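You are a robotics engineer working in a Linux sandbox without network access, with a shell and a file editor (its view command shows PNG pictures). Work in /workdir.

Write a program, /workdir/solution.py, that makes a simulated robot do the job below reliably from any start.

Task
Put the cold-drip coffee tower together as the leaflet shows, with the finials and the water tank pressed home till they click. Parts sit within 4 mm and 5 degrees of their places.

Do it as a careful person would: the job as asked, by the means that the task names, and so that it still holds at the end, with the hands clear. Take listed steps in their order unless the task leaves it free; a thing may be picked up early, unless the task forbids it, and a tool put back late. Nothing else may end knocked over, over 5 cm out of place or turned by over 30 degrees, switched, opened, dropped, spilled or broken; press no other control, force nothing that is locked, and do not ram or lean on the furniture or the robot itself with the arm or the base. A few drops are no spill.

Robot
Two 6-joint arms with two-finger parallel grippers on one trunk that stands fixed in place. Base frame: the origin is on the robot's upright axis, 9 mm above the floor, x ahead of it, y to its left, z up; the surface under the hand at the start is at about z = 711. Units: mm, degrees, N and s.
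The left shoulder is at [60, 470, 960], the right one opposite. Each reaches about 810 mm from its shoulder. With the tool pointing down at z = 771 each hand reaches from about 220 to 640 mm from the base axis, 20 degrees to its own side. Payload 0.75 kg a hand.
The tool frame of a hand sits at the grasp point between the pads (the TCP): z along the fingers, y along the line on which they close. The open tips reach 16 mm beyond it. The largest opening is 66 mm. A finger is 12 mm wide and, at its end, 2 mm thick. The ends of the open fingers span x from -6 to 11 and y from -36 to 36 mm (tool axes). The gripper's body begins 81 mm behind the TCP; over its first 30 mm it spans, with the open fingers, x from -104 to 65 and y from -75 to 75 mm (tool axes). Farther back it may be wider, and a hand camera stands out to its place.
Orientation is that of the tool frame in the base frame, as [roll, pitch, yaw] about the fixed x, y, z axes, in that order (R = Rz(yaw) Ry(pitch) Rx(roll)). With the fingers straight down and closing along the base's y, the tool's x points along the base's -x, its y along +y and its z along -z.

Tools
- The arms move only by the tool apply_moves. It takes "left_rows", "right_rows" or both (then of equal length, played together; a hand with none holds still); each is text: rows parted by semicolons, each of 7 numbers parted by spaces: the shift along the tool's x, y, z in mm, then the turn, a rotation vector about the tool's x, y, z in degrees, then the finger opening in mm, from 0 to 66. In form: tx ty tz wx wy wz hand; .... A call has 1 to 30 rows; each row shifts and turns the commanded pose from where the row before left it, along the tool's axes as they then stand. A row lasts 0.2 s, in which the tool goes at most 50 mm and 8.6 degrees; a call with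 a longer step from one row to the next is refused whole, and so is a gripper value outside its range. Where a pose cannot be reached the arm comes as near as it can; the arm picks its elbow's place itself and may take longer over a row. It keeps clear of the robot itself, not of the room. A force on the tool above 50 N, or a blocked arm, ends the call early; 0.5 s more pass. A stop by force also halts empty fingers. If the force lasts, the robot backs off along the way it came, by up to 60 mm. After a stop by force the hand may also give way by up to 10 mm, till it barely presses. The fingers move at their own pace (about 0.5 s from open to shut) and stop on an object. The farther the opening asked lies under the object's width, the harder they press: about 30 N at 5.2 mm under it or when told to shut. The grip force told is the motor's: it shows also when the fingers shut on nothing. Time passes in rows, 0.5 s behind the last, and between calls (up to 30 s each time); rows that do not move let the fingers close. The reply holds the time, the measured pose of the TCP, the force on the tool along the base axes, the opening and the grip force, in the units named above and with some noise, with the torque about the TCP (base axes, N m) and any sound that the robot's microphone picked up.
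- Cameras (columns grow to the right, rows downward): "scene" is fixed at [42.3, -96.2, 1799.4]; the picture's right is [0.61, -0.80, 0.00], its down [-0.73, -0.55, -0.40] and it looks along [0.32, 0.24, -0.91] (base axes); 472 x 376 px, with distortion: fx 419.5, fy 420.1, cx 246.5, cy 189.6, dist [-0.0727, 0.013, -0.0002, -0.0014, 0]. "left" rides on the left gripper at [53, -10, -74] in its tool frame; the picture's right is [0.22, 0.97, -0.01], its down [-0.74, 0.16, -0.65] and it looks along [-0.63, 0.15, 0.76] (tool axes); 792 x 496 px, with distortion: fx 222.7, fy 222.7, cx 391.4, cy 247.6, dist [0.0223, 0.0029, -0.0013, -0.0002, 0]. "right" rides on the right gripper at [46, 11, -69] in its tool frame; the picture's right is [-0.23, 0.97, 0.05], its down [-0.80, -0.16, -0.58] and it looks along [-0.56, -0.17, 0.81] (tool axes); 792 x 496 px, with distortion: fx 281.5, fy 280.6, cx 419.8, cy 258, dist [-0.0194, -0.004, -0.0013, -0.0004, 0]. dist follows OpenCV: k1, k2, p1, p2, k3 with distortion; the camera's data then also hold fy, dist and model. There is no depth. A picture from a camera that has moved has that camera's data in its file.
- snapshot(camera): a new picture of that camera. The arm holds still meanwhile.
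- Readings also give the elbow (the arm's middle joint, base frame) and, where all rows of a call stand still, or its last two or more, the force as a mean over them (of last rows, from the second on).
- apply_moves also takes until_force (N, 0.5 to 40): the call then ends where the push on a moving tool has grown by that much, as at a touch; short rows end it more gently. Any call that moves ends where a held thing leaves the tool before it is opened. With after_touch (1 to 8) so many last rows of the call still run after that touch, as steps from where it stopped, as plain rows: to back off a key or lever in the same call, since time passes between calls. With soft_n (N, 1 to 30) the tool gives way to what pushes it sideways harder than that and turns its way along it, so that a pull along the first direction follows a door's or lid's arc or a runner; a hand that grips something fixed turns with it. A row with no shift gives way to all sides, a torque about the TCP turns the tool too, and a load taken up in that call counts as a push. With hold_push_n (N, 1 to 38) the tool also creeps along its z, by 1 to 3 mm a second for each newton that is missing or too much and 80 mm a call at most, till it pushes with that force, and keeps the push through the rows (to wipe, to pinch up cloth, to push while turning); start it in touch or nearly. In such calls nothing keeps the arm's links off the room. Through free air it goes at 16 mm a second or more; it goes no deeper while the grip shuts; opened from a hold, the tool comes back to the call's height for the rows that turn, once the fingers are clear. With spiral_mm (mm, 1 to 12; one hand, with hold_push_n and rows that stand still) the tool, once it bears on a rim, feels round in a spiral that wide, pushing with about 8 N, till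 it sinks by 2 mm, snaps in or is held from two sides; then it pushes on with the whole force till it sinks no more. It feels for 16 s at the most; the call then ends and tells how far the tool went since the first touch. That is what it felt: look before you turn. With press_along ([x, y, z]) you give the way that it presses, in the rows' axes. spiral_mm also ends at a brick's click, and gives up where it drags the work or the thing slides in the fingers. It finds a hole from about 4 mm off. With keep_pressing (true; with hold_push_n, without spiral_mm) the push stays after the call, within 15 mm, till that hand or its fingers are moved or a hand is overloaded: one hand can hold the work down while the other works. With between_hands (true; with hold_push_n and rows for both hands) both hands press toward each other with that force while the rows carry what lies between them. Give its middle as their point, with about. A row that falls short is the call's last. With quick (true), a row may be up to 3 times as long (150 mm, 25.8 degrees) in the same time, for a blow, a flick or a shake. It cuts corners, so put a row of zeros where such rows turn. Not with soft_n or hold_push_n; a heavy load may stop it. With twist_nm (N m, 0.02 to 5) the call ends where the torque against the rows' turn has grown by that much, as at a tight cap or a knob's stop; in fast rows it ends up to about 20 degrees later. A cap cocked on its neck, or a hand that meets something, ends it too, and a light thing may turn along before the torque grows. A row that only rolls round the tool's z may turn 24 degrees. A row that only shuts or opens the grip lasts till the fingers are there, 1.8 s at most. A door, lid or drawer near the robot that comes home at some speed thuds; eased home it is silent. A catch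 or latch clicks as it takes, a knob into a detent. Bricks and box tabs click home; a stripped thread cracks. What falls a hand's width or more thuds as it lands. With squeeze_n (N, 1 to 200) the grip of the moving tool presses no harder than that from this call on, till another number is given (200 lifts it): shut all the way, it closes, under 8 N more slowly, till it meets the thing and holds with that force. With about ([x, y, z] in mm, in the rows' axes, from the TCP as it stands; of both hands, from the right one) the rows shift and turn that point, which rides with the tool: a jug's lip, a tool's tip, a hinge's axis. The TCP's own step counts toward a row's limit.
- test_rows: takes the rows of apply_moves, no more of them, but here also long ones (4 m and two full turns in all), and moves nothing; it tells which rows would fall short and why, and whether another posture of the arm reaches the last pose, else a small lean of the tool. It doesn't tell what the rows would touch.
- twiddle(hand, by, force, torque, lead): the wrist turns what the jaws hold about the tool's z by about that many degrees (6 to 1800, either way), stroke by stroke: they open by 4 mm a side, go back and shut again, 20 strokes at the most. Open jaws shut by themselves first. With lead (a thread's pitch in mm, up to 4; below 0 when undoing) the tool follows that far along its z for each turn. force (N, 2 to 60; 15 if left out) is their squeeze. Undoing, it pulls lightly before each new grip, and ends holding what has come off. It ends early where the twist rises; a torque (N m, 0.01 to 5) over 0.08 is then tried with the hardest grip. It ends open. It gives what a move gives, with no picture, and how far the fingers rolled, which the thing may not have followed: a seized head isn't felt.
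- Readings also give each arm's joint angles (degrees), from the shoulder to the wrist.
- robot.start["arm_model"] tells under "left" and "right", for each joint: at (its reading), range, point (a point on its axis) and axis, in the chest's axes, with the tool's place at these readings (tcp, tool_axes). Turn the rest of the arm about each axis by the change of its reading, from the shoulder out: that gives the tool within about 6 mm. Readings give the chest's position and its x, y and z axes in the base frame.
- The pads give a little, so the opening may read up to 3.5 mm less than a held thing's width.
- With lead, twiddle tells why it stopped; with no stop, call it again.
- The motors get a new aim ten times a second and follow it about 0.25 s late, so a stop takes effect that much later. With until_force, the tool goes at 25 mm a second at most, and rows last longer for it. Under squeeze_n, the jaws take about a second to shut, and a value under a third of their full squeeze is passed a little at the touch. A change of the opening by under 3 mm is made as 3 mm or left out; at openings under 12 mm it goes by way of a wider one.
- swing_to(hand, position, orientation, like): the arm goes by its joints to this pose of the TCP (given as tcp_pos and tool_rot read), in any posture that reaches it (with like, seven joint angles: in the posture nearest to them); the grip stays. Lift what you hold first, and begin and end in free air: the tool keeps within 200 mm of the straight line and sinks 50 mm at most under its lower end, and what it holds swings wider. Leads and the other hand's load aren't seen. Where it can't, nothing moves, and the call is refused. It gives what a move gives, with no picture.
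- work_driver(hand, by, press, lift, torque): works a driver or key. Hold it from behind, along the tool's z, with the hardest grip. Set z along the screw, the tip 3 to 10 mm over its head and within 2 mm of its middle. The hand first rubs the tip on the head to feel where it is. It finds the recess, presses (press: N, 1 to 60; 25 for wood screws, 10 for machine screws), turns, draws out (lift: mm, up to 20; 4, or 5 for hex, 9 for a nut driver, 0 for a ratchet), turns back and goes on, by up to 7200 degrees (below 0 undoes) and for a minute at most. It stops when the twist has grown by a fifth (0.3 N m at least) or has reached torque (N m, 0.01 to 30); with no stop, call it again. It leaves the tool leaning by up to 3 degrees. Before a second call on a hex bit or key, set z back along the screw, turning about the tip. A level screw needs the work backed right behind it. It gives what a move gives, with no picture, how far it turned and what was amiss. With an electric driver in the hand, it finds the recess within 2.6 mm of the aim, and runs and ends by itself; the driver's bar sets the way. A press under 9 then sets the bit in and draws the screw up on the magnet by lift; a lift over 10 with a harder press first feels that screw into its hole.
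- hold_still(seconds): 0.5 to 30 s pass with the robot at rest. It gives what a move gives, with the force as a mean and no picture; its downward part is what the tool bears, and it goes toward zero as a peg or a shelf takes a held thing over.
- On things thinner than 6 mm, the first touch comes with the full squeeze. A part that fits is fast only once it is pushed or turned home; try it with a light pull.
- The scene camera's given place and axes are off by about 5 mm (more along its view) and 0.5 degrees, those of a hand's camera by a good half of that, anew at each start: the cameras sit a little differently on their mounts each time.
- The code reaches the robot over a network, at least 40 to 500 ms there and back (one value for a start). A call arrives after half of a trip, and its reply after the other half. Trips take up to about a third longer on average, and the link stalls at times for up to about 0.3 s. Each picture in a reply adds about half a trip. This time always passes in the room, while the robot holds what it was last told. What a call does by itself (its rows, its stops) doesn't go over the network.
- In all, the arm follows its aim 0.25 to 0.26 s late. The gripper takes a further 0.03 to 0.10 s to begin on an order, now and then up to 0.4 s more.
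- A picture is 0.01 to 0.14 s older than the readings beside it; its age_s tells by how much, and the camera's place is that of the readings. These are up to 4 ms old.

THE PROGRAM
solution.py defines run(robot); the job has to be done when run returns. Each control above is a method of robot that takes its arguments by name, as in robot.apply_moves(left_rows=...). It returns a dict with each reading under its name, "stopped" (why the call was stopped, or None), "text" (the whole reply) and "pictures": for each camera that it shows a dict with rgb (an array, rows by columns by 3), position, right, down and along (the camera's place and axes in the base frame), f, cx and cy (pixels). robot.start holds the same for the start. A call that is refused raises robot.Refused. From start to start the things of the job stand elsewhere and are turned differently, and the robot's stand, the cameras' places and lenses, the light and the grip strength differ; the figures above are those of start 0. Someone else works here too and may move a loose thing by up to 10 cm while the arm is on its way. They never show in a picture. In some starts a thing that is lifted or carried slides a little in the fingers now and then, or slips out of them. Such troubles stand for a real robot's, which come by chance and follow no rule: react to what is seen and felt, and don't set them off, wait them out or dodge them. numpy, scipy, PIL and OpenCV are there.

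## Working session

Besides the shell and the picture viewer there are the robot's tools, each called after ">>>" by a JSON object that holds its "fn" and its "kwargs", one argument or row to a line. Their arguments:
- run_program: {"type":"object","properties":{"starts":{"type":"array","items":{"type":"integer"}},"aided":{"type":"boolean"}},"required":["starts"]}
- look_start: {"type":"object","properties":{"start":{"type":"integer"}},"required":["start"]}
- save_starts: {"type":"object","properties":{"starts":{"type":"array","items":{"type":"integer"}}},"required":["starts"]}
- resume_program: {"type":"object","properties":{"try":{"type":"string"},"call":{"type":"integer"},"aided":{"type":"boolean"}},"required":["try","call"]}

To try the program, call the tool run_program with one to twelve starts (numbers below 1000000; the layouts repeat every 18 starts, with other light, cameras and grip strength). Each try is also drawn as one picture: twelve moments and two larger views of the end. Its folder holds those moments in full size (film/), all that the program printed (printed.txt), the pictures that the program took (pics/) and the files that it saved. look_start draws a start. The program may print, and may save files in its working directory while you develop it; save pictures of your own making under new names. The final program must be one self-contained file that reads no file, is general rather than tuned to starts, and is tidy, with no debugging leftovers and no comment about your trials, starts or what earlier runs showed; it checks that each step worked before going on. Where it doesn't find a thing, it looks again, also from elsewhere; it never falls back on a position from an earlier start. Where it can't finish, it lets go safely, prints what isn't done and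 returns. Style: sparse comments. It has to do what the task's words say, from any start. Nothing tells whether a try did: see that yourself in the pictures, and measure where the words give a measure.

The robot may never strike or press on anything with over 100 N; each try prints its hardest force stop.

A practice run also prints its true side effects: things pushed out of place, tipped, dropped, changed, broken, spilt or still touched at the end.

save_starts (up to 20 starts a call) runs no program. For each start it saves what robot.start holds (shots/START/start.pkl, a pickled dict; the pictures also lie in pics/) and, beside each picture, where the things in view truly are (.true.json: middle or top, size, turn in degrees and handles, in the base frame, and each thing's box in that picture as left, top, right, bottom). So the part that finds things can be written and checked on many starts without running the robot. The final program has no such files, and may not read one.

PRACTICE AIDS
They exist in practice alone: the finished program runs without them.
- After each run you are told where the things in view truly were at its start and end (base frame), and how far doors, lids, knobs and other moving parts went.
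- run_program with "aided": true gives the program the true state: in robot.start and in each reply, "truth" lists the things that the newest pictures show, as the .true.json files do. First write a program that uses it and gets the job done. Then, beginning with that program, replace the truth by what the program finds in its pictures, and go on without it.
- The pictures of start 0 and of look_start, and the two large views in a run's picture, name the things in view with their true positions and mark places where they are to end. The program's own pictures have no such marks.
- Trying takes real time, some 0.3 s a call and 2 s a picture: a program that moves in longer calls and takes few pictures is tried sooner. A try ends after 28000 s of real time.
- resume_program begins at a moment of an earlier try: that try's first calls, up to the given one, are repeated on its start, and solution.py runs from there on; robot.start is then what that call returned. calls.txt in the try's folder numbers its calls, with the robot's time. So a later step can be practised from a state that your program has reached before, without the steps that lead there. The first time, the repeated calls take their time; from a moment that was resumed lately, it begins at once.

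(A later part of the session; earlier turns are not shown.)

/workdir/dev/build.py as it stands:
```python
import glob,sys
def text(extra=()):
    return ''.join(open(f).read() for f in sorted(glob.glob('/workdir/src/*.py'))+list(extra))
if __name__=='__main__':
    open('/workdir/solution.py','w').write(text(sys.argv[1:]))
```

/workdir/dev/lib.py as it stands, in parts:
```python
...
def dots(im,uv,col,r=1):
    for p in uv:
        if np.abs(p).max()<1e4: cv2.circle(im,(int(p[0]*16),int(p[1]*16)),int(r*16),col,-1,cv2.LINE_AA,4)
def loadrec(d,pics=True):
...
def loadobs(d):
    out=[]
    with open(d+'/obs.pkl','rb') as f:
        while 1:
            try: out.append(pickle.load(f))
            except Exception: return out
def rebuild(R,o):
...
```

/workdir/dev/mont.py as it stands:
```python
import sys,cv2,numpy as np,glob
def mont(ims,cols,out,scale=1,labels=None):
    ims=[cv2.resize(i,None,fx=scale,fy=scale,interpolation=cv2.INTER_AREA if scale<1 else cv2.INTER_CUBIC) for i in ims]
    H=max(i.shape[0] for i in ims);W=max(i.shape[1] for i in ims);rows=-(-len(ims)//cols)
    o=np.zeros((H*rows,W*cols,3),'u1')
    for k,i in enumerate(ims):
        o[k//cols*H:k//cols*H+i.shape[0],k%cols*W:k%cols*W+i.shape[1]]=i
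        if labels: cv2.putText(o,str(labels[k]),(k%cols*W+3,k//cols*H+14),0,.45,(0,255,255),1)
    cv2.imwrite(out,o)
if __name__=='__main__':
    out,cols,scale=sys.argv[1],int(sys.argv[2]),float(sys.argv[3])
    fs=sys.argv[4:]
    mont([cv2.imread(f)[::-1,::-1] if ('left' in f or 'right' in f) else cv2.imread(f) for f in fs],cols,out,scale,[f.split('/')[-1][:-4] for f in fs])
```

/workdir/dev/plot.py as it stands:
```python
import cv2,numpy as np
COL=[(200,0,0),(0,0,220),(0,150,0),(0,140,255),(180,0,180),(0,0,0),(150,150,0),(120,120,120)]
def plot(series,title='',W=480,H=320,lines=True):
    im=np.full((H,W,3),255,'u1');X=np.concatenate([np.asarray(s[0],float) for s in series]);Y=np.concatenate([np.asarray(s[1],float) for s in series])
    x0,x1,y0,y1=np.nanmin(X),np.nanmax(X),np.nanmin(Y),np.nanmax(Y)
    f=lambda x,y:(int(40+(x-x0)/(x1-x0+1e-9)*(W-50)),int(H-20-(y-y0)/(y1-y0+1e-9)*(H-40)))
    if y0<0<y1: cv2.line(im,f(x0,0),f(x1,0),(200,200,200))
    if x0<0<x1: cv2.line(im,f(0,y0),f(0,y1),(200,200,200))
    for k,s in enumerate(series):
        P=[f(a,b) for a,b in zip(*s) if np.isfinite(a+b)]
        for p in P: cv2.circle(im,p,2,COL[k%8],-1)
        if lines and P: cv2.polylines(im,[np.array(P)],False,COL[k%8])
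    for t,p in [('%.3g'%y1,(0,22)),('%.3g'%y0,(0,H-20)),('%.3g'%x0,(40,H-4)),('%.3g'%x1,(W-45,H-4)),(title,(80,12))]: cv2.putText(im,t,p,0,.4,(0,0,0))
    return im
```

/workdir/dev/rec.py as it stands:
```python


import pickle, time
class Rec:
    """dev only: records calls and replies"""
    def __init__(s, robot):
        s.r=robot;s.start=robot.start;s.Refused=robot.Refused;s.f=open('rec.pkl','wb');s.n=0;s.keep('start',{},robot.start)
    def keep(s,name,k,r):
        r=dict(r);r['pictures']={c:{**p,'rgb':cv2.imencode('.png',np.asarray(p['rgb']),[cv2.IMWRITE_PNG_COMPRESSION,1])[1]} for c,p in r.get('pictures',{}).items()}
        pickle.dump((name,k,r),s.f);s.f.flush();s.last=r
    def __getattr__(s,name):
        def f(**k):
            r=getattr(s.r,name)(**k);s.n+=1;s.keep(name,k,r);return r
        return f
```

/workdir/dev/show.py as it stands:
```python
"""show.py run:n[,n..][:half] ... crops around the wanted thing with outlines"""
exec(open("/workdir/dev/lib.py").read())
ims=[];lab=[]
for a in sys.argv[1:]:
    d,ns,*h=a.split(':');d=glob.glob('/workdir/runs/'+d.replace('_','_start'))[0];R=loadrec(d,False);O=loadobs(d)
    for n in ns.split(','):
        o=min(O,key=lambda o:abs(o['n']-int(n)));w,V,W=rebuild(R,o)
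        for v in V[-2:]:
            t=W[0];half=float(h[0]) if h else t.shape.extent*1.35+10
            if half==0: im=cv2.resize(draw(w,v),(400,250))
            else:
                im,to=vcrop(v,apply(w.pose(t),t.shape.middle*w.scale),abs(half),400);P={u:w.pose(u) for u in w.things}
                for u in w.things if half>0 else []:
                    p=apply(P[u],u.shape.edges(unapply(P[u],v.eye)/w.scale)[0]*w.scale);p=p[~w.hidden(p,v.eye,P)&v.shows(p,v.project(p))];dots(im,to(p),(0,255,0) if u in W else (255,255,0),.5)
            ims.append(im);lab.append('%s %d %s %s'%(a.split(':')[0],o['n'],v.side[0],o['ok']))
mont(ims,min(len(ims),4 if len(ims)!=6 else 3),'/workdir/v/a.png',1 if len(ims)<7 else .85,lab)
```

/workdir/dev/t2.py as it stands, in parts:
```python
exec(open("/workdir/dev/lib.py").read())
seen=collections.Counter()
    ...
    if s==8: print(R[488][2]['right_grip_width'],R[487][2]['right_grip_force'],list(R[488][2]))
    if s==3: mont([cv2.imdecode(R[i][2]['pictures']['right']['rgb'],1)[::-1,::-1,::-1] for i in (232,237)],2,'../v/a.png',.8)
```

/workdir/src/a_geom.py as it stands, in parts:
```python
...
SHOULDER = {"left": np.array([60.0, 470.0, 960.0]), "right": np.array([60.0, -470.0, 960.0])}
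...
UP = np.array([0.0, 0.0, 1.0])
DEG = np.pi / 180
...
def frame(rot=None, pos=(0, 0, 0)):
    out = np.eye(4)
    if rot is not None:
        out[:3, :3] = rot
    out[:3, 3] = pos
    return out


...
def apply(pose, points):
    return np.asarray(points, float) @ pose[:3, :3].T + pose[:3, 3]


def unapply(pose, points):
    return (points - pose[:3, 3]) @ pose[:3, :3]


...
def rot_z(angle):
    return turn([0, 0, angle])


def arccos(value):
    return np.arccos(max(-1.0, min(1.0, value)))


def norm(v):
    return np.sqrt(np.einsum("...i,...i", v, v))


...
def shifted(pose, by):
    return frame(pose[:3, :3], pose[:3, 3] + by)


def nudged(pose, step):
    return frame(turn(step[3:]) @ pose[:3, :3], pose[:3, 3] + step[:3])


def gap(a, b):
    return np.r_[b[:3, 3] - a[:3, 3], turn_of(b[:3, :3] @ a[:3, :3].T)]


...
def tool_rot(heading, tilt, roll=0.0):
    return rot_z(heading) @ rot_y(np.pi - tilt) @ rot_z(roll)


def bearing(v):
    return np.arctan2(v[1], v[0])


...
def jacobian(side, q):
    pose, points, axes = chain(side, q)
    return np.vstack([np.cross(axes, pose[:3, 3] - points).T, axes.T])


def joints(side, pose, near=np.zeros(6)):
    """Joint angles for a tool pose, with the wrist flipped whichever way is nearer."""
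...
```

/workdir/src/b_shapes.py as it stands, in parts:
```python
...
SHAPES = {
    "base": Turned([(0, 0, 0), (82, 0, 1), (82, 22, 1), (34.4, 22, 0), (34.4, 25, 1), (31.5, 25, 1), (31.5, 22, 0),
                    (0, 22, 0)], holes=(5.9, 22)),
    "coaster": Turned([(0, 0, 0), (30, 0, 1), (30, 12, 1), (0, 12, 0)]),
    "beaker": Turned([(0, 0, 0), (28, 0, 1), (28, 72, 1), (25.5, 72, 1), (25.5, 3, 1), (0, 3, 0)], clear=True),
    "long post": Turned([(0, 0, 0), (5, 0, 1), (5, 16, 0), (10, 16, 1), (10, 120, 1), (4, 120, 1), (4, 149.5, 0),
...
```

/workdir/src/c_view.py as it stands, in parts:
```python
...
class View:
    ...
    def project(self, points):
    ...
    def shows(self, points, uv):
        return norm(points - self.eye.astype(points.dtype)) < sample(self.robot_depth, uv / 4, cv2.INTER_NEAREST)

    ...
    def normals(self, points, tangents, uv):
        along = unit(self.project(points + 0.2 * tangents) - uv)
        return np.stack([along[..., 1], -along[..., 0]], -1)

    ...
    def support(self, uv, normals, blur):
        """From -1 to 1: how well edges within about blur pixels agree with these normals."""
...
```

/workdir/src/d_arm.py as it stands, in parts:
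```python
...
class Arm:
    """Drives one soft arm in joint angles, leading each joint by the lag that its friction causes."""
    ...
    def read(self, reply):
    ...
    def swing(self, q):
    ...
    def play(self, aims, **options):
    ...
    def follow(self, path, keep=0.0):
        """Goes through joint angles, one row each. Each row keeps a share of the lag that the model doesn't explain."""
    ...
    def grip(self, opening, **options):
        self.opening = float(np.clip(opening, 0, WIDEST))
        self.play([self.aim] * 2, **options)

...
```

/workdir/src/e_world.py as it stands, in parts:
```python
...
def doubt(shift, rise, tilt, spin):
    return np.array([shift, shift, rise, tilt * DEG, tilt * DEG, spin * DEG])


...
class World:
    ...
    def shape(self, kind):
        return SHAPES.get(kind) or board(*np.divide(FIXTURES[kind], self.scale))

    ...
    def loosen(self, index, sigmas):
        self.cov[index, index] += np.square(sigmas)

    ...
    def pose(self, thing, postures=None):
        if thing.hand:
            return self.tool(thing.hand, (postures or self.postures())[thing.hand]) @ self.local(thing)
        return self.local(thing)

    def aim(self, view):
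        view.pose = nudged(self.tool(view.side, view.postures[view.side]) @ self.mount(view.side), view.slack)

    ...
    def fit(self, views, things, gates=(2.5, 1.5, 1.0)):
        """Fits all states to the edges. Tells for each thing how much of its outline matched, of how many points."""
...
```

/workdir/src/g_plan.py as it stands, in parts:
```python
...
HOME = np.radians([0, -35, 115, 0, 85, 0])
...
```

View /workdir/v/a.png

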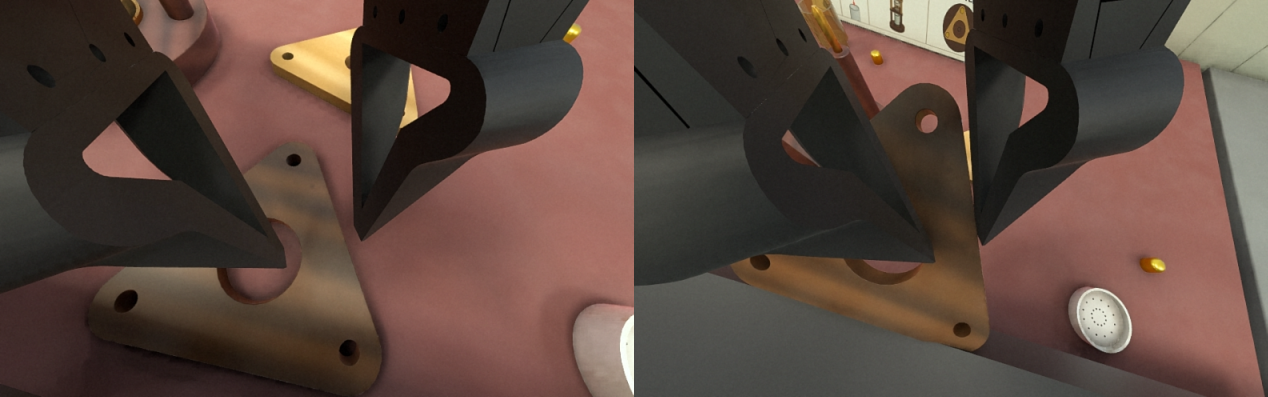

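```bash
cd /workdir/dev; grep -n "obs \(cup\|spreader\|sieve\)" ../runs/009_start8/log.txt | cut -d: -f2 | tr -s ' ' | tr '\n' ';'; python3 show.py 009_8:120,148,266,323
```

```text
251/0 obs cup 0.37/324;253/0 obs cup 0.34/360;258/0 obs cup 0.29/365;265/0 obs cup 0.25/479;268/0 obs cup 0.24/478;278/0 obs cup 0.42/341;281/0 obs sieve 0.55/125;283/0 obs sieve 0.59/134;288/0 obs sieve 0.53/122;294/0 obs sieve 0.59/179;297/0 obs sieve 0.53/180;305/0 obs sieve 0.50/192;309/0 obs spreader 0.74/203;311/0 obs spreader 0.73/237;316/0 obs spreader 0.75/224;322/0 obs spreader 0.61/304;325/0 obs spreader 0.65/307;335/0 obs spreader 0.60/282;
```

View /workdir/v/a.png

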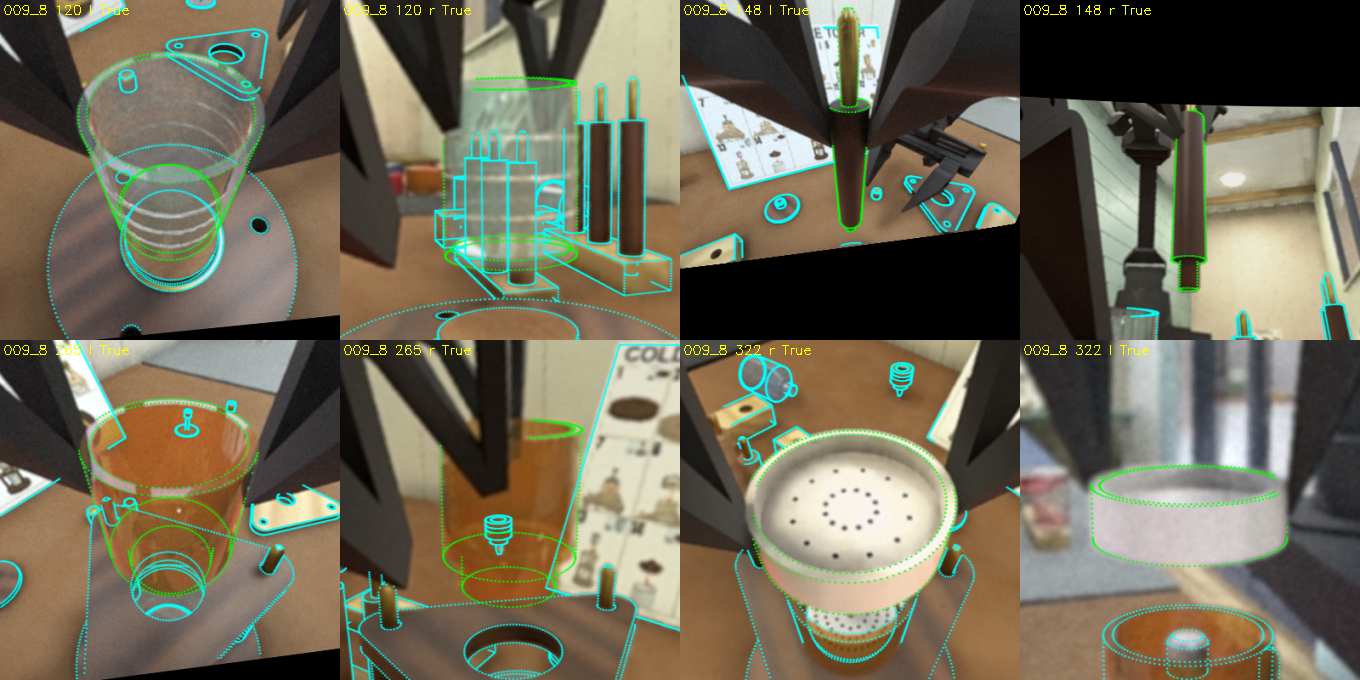

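```bash
cd /workdir/dev; cat > prof.py <<'E'
"""prof.py kinds runs... : (r,z) vote map of circular edges + silhouettes"""
exec(open("/workdir/dev/lib.py").read())
kinds=sys.argv[1].split(',');acc={}
for d in sys.argv[2:]:
    d='/workdir/runs/'+d.replace('_','_start');R=loadrec(d,False)
    for o in loadobs(d):
        k=o['things'][o['wanted'][0]][0]
        if k not in kinds or not o['ok']: continue
        w,V,W=rebuild(R,o);t=W[0];w.loosen(t.index,doubt(1.5,1.5 if t.hand or t.built else .3,1,.01) if not t.hand else doubt(1.5,1.5,1,1));w.fit(V,[t]);T=w.pose(t);sh=t.shape
        st=.25;r,z=np.meshgrid(np.arange(0,sh.radius+3,st),np.arange(-3,sh.height+3,st));A=acc.setdefault(k,np.zeros((4,)+r.shape))
        for v in V:
            eye=unapply(T,v.eye)/w.scale;wt=min(v.focal[0]/norm(eye-sh.middle),2)**2;b=bearing(eye);sil=np.arccos((r/np.hypot(*eye[:2])).clip(0,1))
            for a,ch in [(b+x+0*r,0) for x in np.arange(0,6.28,.4)]+[(b+sil,1),(b-sil,1)]:
                P=np.float32(apply(T,np.dstack([r*np.cos(a),r*np.sin(a),z])*w.scale));tg=np.float32((np.dstack([-np.sin(a),np.cos(a),0*a]) if ch==0 else UP+0*P)@T[:3,:3].T);uv=v.project(P);m=v.shows(P,uv)*wt
                A[ch]+=v.support(uv,v.normals(P,tg,uv),.5).clip(0)*m;A[ch+2]+=m
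ims=[]
for k,A in acc.items():
    im=np.dstack([0*A[0],A[0]/(A[2]+1)*1.6,A[1]/(A[3]+1)*1.4]);Z=2 if SHAPES[k].height<100 else 1;im=cv2.resize((im.clip(0,1)*255).astype('u1'),None,fx=Z,fy=Z)[::-1].copy();f=lambda r,z:(r*4*Z+Z/2,im.shape[0]-1-(z+3)*4*Z-Z/2)
    dots(im,np.array([f(r,z) for r,z,_ in SHAPES[k].profile]),(255,200,200),1.5)
    for z in range(0,int(SHAPES[k].height)+3,10): cv2.putText(im,'_%d'%z,(0,int(f(0,z)[1])),0,.35,(255,255,255))
    ims.append(im)
H=max(i.shape[0] for i in ims);cv2.imwrite('../v/a.png',np.hstack([np.pad(i,((H-i.shape[0],0),(0,4),(0,0))) for i in ims]))
E
time python3 prof.py "beaker,cup,spreader,sieve,finial,long post,short post" 009_8 009_1 009_3
```

```text
real	0m34.402s
user	0m49.573s
sys	0m2.156s
```

View /workdir/v/a.png

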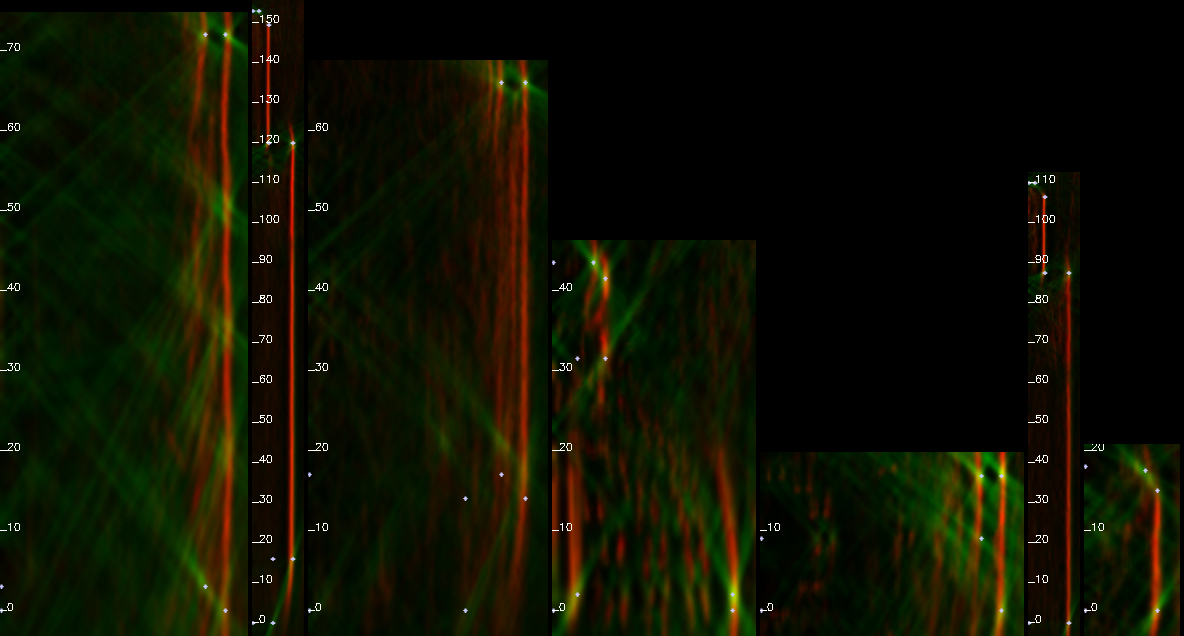

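```bash
cd /workdir; cat > dev/e3.py <<'E'

def run(robot):
    np.set_printoptions(precision=2,suppress=True,linewidth=200)
    robot=Rec(robot);h='left';a=Arm(robot,h);a.swing(HOME);Arm(robot,'right').swing(HOME);out=[]
    for at,tilt,sw in(([520,560],.1,0),([600,570],.55,0),([470,570],.45,.8)):
        G=frame(tool_rot(.2+sw,tilt),at+[714+16*np.cos(tilt)]);a.swing(joints(h,shifted(G,160*UP)));a.grip(0)
        a.follow([joints(h,shifted(G,z*UP),a.q) for z in (140,120,100,80,60,45,30,20,12,6,3,1,0,-1)]);aim=a.aim.copy();J=jacobian(h,a.q)
        for F in (0,4,8,12,16,20,25,30,15,0):
            tau=J[2]*-F/1000;a.play(list(np.linspace(a.aim,aim+tau/np.array([400,400,400,100,100,100]),4)[1:]))
            if a.stopped: break
            r=robot.hold_still(seconds=.6);a.read(r);f=np.array(r['left_mean force']);W=np.r_[f/1000,r['left_torque']]
            print(F,f,'tau',J.T@W,'lag',(a.q-a.aim)/DEG,gap(G,a.pose)[:3].round(1))
        a.follow([joints(h,shifted(G,z*UP),a.q) for z in range(10,161,20)])
E
python3 dev/build.py dev/rec.py dev/e3.py
```

```text
(no output)
```

>>> {"fn": "run_program", "kwargs": {
  "starts": [8],
  "aided": true
}}

```text
start 8: the program ran to its end; ended at 104 s after 74 calls; force stops 0; side effects: none; picture: runs/014_start8/film.png
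truly, at the start (base frame, mm): tower base middle [337.0, -19.0, 726.0], turned -101.0 degrees; cork coaster middle [468.0, -399.0, 720.0], turned -109.0 degrees; coffee beaker middle [281.0, 181.0, 750.0], turned -166.0 degrees; long tower post middle [459.0, 248.0, 798.0], turned -84.0 degrees; short tower post middle [381.0, 135.0, 779.0], turned -84.0 degrees; long tower post middle [464.0, 197.0, 798.0], turned -84.0 degrees; short tower post middle [367.0, 173.0, 779.0], turned -87.0 degrees; long tower post middle [470.0, 145.0, 798.0], turned -84.0 degrees; short tower post middle [361.0, 225.0, 779.0], turned -85.0 degrees; filter shelf middle [456.0, -239.0, 719.0], turned -65.0 degrees; valve shelf middle [315.0, -287.0, 719.0], turned 114.0 degrees; grounds cup middle [389.0, 411.0, 747.0], turned -74.0 degrees; steel sieve middle [563.0, -354.0, 735.0], turned -24.0 degrees; drip spreader middle [383.0, -477.0, 722.0], turned 51.0 degrees; drip valve middle [674.0, 271.0, 738.0], turned 79.0 degrees; tank lid middle [531.0, 55.0, 728.0], turned -146.0 degrees
truly, at the end (base frame, mm): tower base middle [337.0, -19.0, 726.0], turned -101.0 degrees; cork coaster middle [468.0, -399.0, 720.0], turned -109.0 degrees; coffee beaker middle [281.0, 181.0, 750.0], turned -166.0 degrees; long tower post middle [459.0, 248.0, 798.0], turned -84.0 degrees; short tower post middle [381.0, 135.0, 779.0], turned -84.0 degrees; long tower post middle [464.0, 197.0, 798.0], turned -84.0 degrees; short tower post middle [367.0, 173.0, 779.0], turned -87.0 degrees; long tower post middle [470.0, 145.0, 798.0], turned -84.0 degrees; short tower post middle [361.0, 225.0, 779.0], turned -85.0 degrees; filter shelf middle [456.0, -239.0, 719.0], turned -65.0 degrees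; valve shelf middle [315.0, -287.0, 719.0], turned 114.0 degrees; grounds cup middle [389.0, 411.0, 747.0], turned -74.0 degrees; steel sieve middle [563.0, -354.0, 735.0], turned -24.0 degrees; drip spreader middle [383.0, -477.0, 722.0], turned 51.0 degrees; drip valve middle [674.0, 271.0, 738.0], turned 79.0 degrees; tank lid middle [531.0, 55.0, 728.0], turned -146.0 degrees
. ]
0 [-10.36  -1.91  11.15] tau [ 0.   -3.54  1.1  -0.    0.84 -0.  ] lag [-0.04 -0.47  0.72 -0.44  0.61  0.55] [ 2.5 -0.9  6.3]
4 [-10.24  -1.93  14.58] tau [-0.02 -5.46  0.02 -0.01  0.45 -0.01] lag [-0.03 -0.7   0.55 -0.64  0.07  0.85] [ 3.  -0.9  6. ]
8 [-10.98  -1.57  18.4 ] tau [ 0.27 -7.34 -0.78 -0.01  0.24 -0.03] lag [ 0.   -0.99  0.34 -1.09 -0.16  1.33] [ 3.1 -0.8  5.9]
12 [-7.77 -1.27 19.33] tau [ 0.09 -8.74 -2.5   0.01 -0.56 -0.  ] lag [ 0.   -1.3   0.16 -0.93 -0.39  0.83] [ 3.1 -0.7  5.9]
16 [-7.65 -1.8  20.85] tau [-0.22 -9.53 -2.91 -0.01 -0.68 -0.01] lag [-0.12 -1.6  -0.03  1.08 -0.61 -1.1 ] [ 3.2 -0.9  5.8]
20 [-4.93 -1.31 23.04] tau [ -0.22 -11.62  -4.92   0.    -1.63  -0.01] lag [-0.11 -1.91 -0.21  0.95 -0.84 -0.87] [ 3.2 -0.9  5.8]
25 [-1.12 -0.18 23.91] tau [ -0.03 -12.71  -6.48   0.08  -2.11   0.05] lag [ 0.02 -2.29 -0.42 -1.23 -1.2   1.41] [ 3.2 -0.7  5.7]
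30 [ 1.01  0.24 27.13] tau [  0.06 -15.08  -8.41   0.03  -2.91  -0.01] lag [-0.14 -2.69 -0.64  1.56 -1.45 -1.74] [ 3.2 -0.9  5.7]
15 [-8.65 -2.08 20.7 ] tau [-0.22 -9.34 -2.58 -0.06 -0.62 -0.06] lag [-0.14 -1.52  0.01  1.42 -0.54 -1.53] [ 3.2 -0.9  5.8]
0 [-12.71  -2.73  13.67] tau [-0.22 -4.43  1.27 -0.01  0.92  0.  ] lag [-0.12 -0.33  0.53  0.84  0.57 -0.86] [ 3.4 -0.9  6. ]
0 [-9.47 -0.89 11.89] tau [ 0.59 -2.67  1.97 -0.23  1.41  0.03] lag [ 0.09 -0.46  0.89  0.39  0.25 -0.36] [1.8 0.5 3.6]
4 [-8.77  0.8  14.05] tau [ 1.11 -3.83  1.1   0.07  1.59  0.1 ] lag [ 0.21 -0.68  0.57 -0.56  0.3   0.67] [2.1 0.7 3.6]
8 [-7.22 -0.92 21.21] tau [ 0.4  -7.02 -0.83  0.23  1.5   0.03] lag [ 0.18 -0.85  0.38 -0.23  0.37  0.68] [2.7 0.7 3.5]
12 [-9.03 -0.77 21.58] tau [ 0.53 -6.8  -0.14  0.24  1.7   0.12] lag [ 0.18 -1.07  0.26 -0.14  0.43  0.66] [2.7 0.7 3.4]
16 [-10.94  -0.89  28.4 ] tau [ 0.67 -9.25 -0.68  0.3   2.02  0.08] lag [ 0.17 -1.26  0.04 -0.28  0.6   0.7 ] [2.8 0.8 3.3]
20 [-14.91  -3.58  27.81] tau [-0.02 -7.9   1.42 -0.09  2.17  0.11] lag [ 0.18 -1.49 -0.05 -0.06  0.59  0.48] [2.9 0.8 3.2]
25 [-10.14  -1.51  32.  ] tau [  0.39 -10.82  -1.62   0.42   2.02   0.08] lag [ 0.2  -1.77 -0.22 -0.03  0.66  0.56] [2.9 0.9 3.1]
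30 [-9.65 -2.3  30.32] tau [  0.05 -10.16  -1.43   0.32   1.83   0.06] lag [ 0.22 -2.08 -0.42 -0.27  0.79  0.99] [2.9 0.9 3.2]
15 [-15.43  -3.29  25.85] tau [ 0.1  -6.97  2.03 -0.14  2.17  0.15] lag [ 0.23 -1.18 -0.11 -1.1   0.66  1.36] [3.  0.9 3.3]
0 [-9.68 -0.74 17.83] tau [ 0.58 -5.14  0.84  0.06  1.58  0.1 ] lag [ 0.07 -0.24  0.28 -1.03  0.68  1.25] [3.2 0.7 3.5]
```

```bash
cd /workdir; head -10 runs/014_start8/printed.txt | tr -s ' '
```

```text
0 [-5.96 -1.29 5.1 ] tau [-0.02 -0.84 1.54 -0.04 1.27 -0.04] lag [-0.14 0.17 0.51 0.02 0.46 -0.04] [ 1.1 -0.2 0.9]
4 [-7.91 -1.77 8.24] tau [-0.08 -1.95 1.56 -0.08 1.51 -0.03] lag [-0.14 -0.03 0.25 0.02 0.48 -0.03] [ 1.5 -0.1 0.8]
8 [-4.7 -1.09 10.65] tau [-0.08 -3.61 -0.13 -0.04 1.03 -0. ] lag [-0.14 -0.27 0.1 0.02 0.42 -0.04] [ 1.6 -0.1 0.7]
12 [-3.66 -1.27 12.34] tau [-0.25 -4.65 -0.94 -0.12 0.78 -0.02] lag [-0.14 -0.54 -0.03 0.02 0.38 -0.04] [ 1.6 -0.1 0.7]
16 [-2.64 -0.4 14.27] tau [ 0.03 -5.82 -1.86 0.02 0.52 0.02] lag [-0.14 -0.8 -0.17 0.02 0.32 -0.04] [ 1.6 -0.1 0.6]
20 [-2.96 -1.31 17.5 ] tau [-0.34 -7.35 -2.51 -0.08 0.43 0. ] lag [-0.13 -1.07 -0.3 0.02 0.27 -0.02] [1.6 0. 0.6]
25 [-3.17 -0.93 18.53] tau [-0.14 -7.82 -2.71 -0.03 0.41 0. ] lag [-0.12 -1.39 -0.46 0.01 0.2 -0.02] [1.6 0. 0.5]
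30 [-0.71 -0.05 20.53] tau [ 0.06 -9.17 -4.06 0.03 0.04 -0.01] lag [-0.12 -1.73 -0.62 0. 0.14 -0.01] [1.6 0. 0.5]
15 [-3.08 -0.58 13.51] tau [ 0.04 -5.38 -1.52 -0.01 0.59 -0.03] lag [-0.08 -0.69 -0.24 -0.15 0.49 0.15] [1.6 0. 0.6]
0 [-6.14 -1.47 4.86] tau [-0.1 -0.77 1.58 -0.03 1.22 -0.03] lag [-0.11 0.3 0.18 -0.15 0.76 0.12] [ 1.9 -0.2 1. ]
```

```bash
cd /workdir; cat > dev/e3.py <<'E'

def run(robot):
    np.set_printoptions(precision=2,suppress=True,linewidth=200)
    robot=Rec(robot);h='left';a=Arm(robot,h);a.swing(HOME);Arm(robot,'right').swing(HOME);rng=np.random.default_rng(int(abs(a.pose[0,3])*10));out=[]
    def glide(T,step,keep):
        A=a.pose;g=gap(A,T);n=int(norm(g[:3])/step*1.4)+1;path=[]
        for f in np.sin(np.arange(1,n+1)/n*np.pi/2)**1.3:
            path.append(joints(h,nudged(A,g*np.where(np.arange(6)==2,f,min(1,f/.7))),a.q))
        a.follow(path,keep)
    def err(): return apply(G,tip)-apply(a.pose,tip)
    for k in range(36):
        b=rng.uniform(.15,.3);G=frame(tool_rot(b+rng.normal()*.2,rng.uniform(.1,.4)),SHOULDER[h]+rot_z(b)[:,0]*rng.uniform(510,590)+[-115,-115,0][k%3]*UP);tip=G[:3,:3].T@(-100*UP)
        a.swing(joints(h,shifted(G,np.r_[rng.normal(size=2)*2,50])));glide(G,8,.9);E=[err()]
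        for i in range(4):
            G=shifted(G,-3*UP);e=err()*([1,1,1] if k%2 else [.6,.6,1]);e[2]=min(e[2],-1.5)
            a.follow([a.q+joints(h,shifted(a.pose,e),a.q)-joints(h,a.pose,a.q)],1);E.append(err())
        out.append(E)
    E=np.array(out);L=np.hypot(E[...,0],E[...,1])
    for n,m in(('g.6',np.arange(36)%2==0),('g1',np.arange(36)%2==1),('low',np.arange(36)%3<2),('high',np.arange(36)%3==2)): print(n,'rms',np.sqrt((L[m]**2).mean(0)),'x',E[m,:,0].mean(0),'xyz',E[m,1:].std((0,1)))
E
python3 dev/build.py dev/rec.py dev/e3.py
```

```text
(no output)
```

>>> {"fn": "run_program", "kwargs": {
  "starts": [8],
  "aided": true
}}

```text
start 8: the program ran to its end; ended at 295 s after 218 calls; force stops 0; side effects: none; picture: runs/015_start8/film.png
truly, at the start (base frame, mm): tower base middle [337.0, -19.0, 726.0], turned -101.0 degrees; cork coaster middle [468.0, -399.0, 720.0], turned -109.0 degrees; coffee beaker middle [281.0, 181.0, 750.0], turned -166.0 degrees; long tower post middle [459.0, 248.0, 798.0], turned -84.0 degrees; short tower post middle [381.0, 135.0, 779.0], turned -84.0 degrees; long tower post middle [464.0, 197.0, 798.0], turned -84.0 degrees; short tower post middle [367.0, 173.0, 779.0], turned -87.0 degrees; long tower post middle [470.0, 145.0, 798.0], turned -84.0 degrees; short tower post middle [361.0, 225.0, 779.0], turned -85.0 degrees; filter shelf middle [456.0, -239.0, 719.0], turned -65.0 degrees; valve shelf middle [315.0, -287.0, 719.0], turned 114.0 degrees; grounds cup middle [389.0, 411.0, 747.0], turned -74.0 degrees; steel sieve middle [563.0, -354.0, 735.0], turned -24.0 degrees; drip spreader middle [383.0, -477.0, 722.0], turned 51.0 degrees; drip valve middle [674.0, 271.0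, 738.0], turned 79.0 degrees; tank lid middle [531.0, 55.0, 728.0], turned -146.0 degrees
truly, at the end (base frame, mm): tower base middle [337.0, -19.0, 726.0], turned -101.0 degrees; cork coaster middle [468.0, -399.0, 720.0], turned -109.0 degrees; coffee beaker middle [281.0, 181.0, 750.0], turned -166.0 degrees; long tower post middle [459.0, 248.0, 798.0], turned -84.0 degrees; short tower post middle [381.0, 135.0, 779.0], turned -84.0 degrees; long tower post middle [464.0, 197.0, 798.0], turned -84.0 degrees; short tower post middle [367.0, 173.0, 779.0], turned -87.0 degrees; long tower post middle [470.0, 145.0, 798.0], turned -84.0 degrees; short tower post middle [361.0, 225.0, 779.0], turned -85.0 degrees; filter shelf middle [456.0, -239.0, 719.0], turned -65.0 degrees; valve shelf middle [315.0, -287.0, 719.0], turned 114.0 degrees; grounds cup middle [389.0, 411.0, 747.0], turned -74.0 degrees; steel sieve middle [563.0, -354.0, 735.0], turned -24.0 degrees; drip spreader middle [383.0, -477.0, 722.0], turned 51.0 degrees; drip valve middle [674.0, 271.0, 738.0], turned 79.0 degrees; tank lid middle [531.0, 55.0, 728.0], turned -146.0 degrees
g.6 rms [0.85 0.91 0.63 0.98 0.87] x [-0.05 -0.41  0.03  0.15 -0.01] xyz [0.68 0.51 0.85]
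g1 rms [1.04 0.8  0.8  0.82 0.76] x [-0.08 -0.06  0.1   0.02 -0.13] xyz [0.59 0.52 0.78]
low rms [0.97 0.85 0.79 0.81 0.79] x [-0.16 -0.24  0.1   0.02 -0.02] xyz [0.63 0.51 0.74]
high rms [0.91 0.87 0.54 1.06 0.87] x [ 0.14 -0.23  0.01  0.22 -0.17] xyz [0.66 0.54 0.94]
```

```bash
cd /workdir && ls -la . src dev && wc -l src/*
```

```text
.:
total 116
drwxr-xr-x  9 agent agent  4096 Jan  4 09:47 .
drwxr-xr-x 22 root  root   4096 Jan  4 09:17 ..
drwxr-xr-x  2 agent agent  4096 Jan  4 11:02 dev
drwxr-xr-x  2 agent agent  4096 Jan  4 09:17 pics
drwxr-xr-x 38 agent agent  4096 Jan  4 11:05 runs
drwxr-xr-x 19 agent agent  4096 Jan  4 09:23 shots
-rw-r--r--  1 agent agent 75730 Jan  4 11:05 solution.py
drwxr-xr-x  2 agent agent  4096 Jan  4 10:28 src
drwxr-xr-x  3 agent agent  4096 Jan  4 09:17 start0
drwxr-xr-x  2 agent agent  4096 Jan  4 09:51 v

dev:
total 475236
drwxr-xr-x 2 agent agent     4096 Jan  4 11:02 .
drwxr-xr-x 9 agent agent     4096 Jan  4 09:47 ..
-rw-r--r-- 1 agent agent    35504 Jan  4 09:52 ba0.pkl
-rw-r--r-- 1 agent agent     3411 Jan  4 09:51 ba0.py
-rw-r--r-- 1 agent agent     2250 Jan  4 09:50 ba1.py
-rw-r--r-- 1 agent agent    36520 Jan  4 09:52 ba14.pkl
-rw-r--r-- 1 agent agent    36520 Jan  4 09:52 ba16.pkl
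-rw-r--r-- 1 agent agent    35159 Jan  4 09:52 ba3.pkl
-rw-r--r-- 1 agent agent    36520 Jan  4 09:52 ba7.pkl
-rw-r--r-- 1 agent agent    38220 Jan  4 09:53 ba9.pkl
-rw-r--r-- 1 agent agent      219 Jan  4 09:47 build.py
-rw-r--r-- 1 agent agent     1287 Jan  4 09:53 dims.py
-rw-r--r-- 1 agent agent     1742 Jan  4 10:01 e1.py
-rw-r--r-- 1 agent agent     1643 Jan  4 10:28 e2.py
-rw-r--r-- 1 agent agent     1353 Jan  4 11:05 e3.py
-rw-r--r-- 1 agent agent    34717 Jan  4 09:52 fit0.pkl
-rw-r--r-- 1 agent agent    34717 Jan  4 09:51 fit14.pkl
-rw-r--r-- 1 agent agent    34717 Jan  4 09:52 fit16.pkl
-rw-r--r-- 1 agent agent    33671 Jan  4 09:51 fit3.pkl
-rw-r--r-- 1 agent agent    34717 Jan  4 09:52 fit7.pkl
-rw-r--r-- 1 agent agent    36289 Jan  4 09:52 fit9.pkl
-rw-r--r-- 1 agent agent  9264563 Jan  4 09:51 h1.pkl
-rw-r--r-- 1 agent agent  9091345 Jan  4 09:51 h2.pkl
-rw-r--r-- 1 agent agent      499 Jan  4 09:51 h2.py
-rw-r--r-- 1 agent agent     2587 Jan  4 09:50 hough.py
-rw-r--r-- 1 agent agent  1880073 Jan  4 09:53 kin.pkl
-rw-r--r-- 1 agent agent      471 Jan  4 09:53 kin.py
-rw-r--r-- 1 agent agent     1844 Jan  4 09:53 kin2.py
-rw-r--r-- 1 agent agent     1209 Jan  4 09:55 kin3.py
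-rw-r--r-- 1 agent agent      746 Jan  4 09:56 kin4.py
-rw-r--r-- 1 agent agent     1303 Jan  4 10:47 lagd.py
-rw-r--r-- 1 agent agent     3290 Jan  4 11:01 lib.py
-rw-r--r-- 1 agent agent      315 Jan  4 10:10 mkw.py
-rw-r--r-- 1 agent agent      812 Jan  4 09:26 mont.py
-rw-r--r-- 1 agent agent   510803 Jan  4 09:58 moves.pkl
-rw-r--r-- 1 agent agent     1470 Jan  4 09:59 ortho.py
-rw-r--r-- 1 agent agent      974 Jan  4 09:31 plot.py
-rw-r--r-- 1 agent agent     1809 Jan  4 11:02 prof.py
-rw-r--r-- 1 agent agent      615 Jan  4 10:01 rec.py
-rw-r--r-- 1 agent agent     1097 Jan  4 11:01 show.py
-rw-r--r-- 1 agent agent     1791 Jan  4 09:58 stiff.py
-rw-r--r-- 1 agent agent     1230 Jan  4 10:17 t.py
-rw-r--r-- 1 agent agent      617 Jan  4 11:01 t2.py
-rw-r--r-- 1 agent agent      520 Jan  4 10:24 t3.py
-rw-r--r-- 1 agent agent 76954836 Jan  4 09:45 views0.pkl
-rw-r--r-- 1 agent agent 76965975 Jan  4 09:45 views14.pkl
-rw-r--r-- 1 agent agent 76937364 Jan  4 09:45 views16.pkl
-rw-r--r-- 1 agent agent 76932669 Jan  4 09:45 views3.pkl
-rw-r--r-- 1 agent agent 76974519 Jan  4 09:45 views7.pkl
-rw-r--r-- 1 agent agent 80523077 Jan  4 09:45 views9.pkl
-rw-r--r-- 1 agent agent     4801 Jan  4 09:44 x_base.py

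src:
total 100
drwxr-xr-x 2 agent agent  4096 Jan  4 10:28 .
drwxr-xr-x 9 agent agent  4096 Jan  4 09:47 ..
-rw-r--r-- 1 agent agent  3899 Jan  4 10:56 a_geom.py
-rw-r--r-- 1 agent agent 12475 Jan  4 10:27 b_shapes.py
-rw-r--r-- 1 agent agent  6232 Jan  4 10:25 c_view.py
-rw-r--r-- 1 agent agent  4467 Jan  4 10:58 d_arm.py
-rw-r--r-- 1 agent agent 12586 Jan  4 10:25 e_world.py
-rw-r--r-- 1 agent agent  9904 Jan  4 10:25 f_find.py
-rw-r--r-- 1 agent agent 10048 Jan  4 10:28 g_plan.py
-rw-r--r-- 1 agent agent 14151 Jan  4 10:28 h_job.py
  137 src/a_geom.py
  243 src/b_shapes.py
  113 src/c_view.py
   92 src/d_arm.py
  254 src/e_world.py
  198 src/f_find.py
  189 src/g_plan.py
  287 src/h_job.py
 1513 total
```

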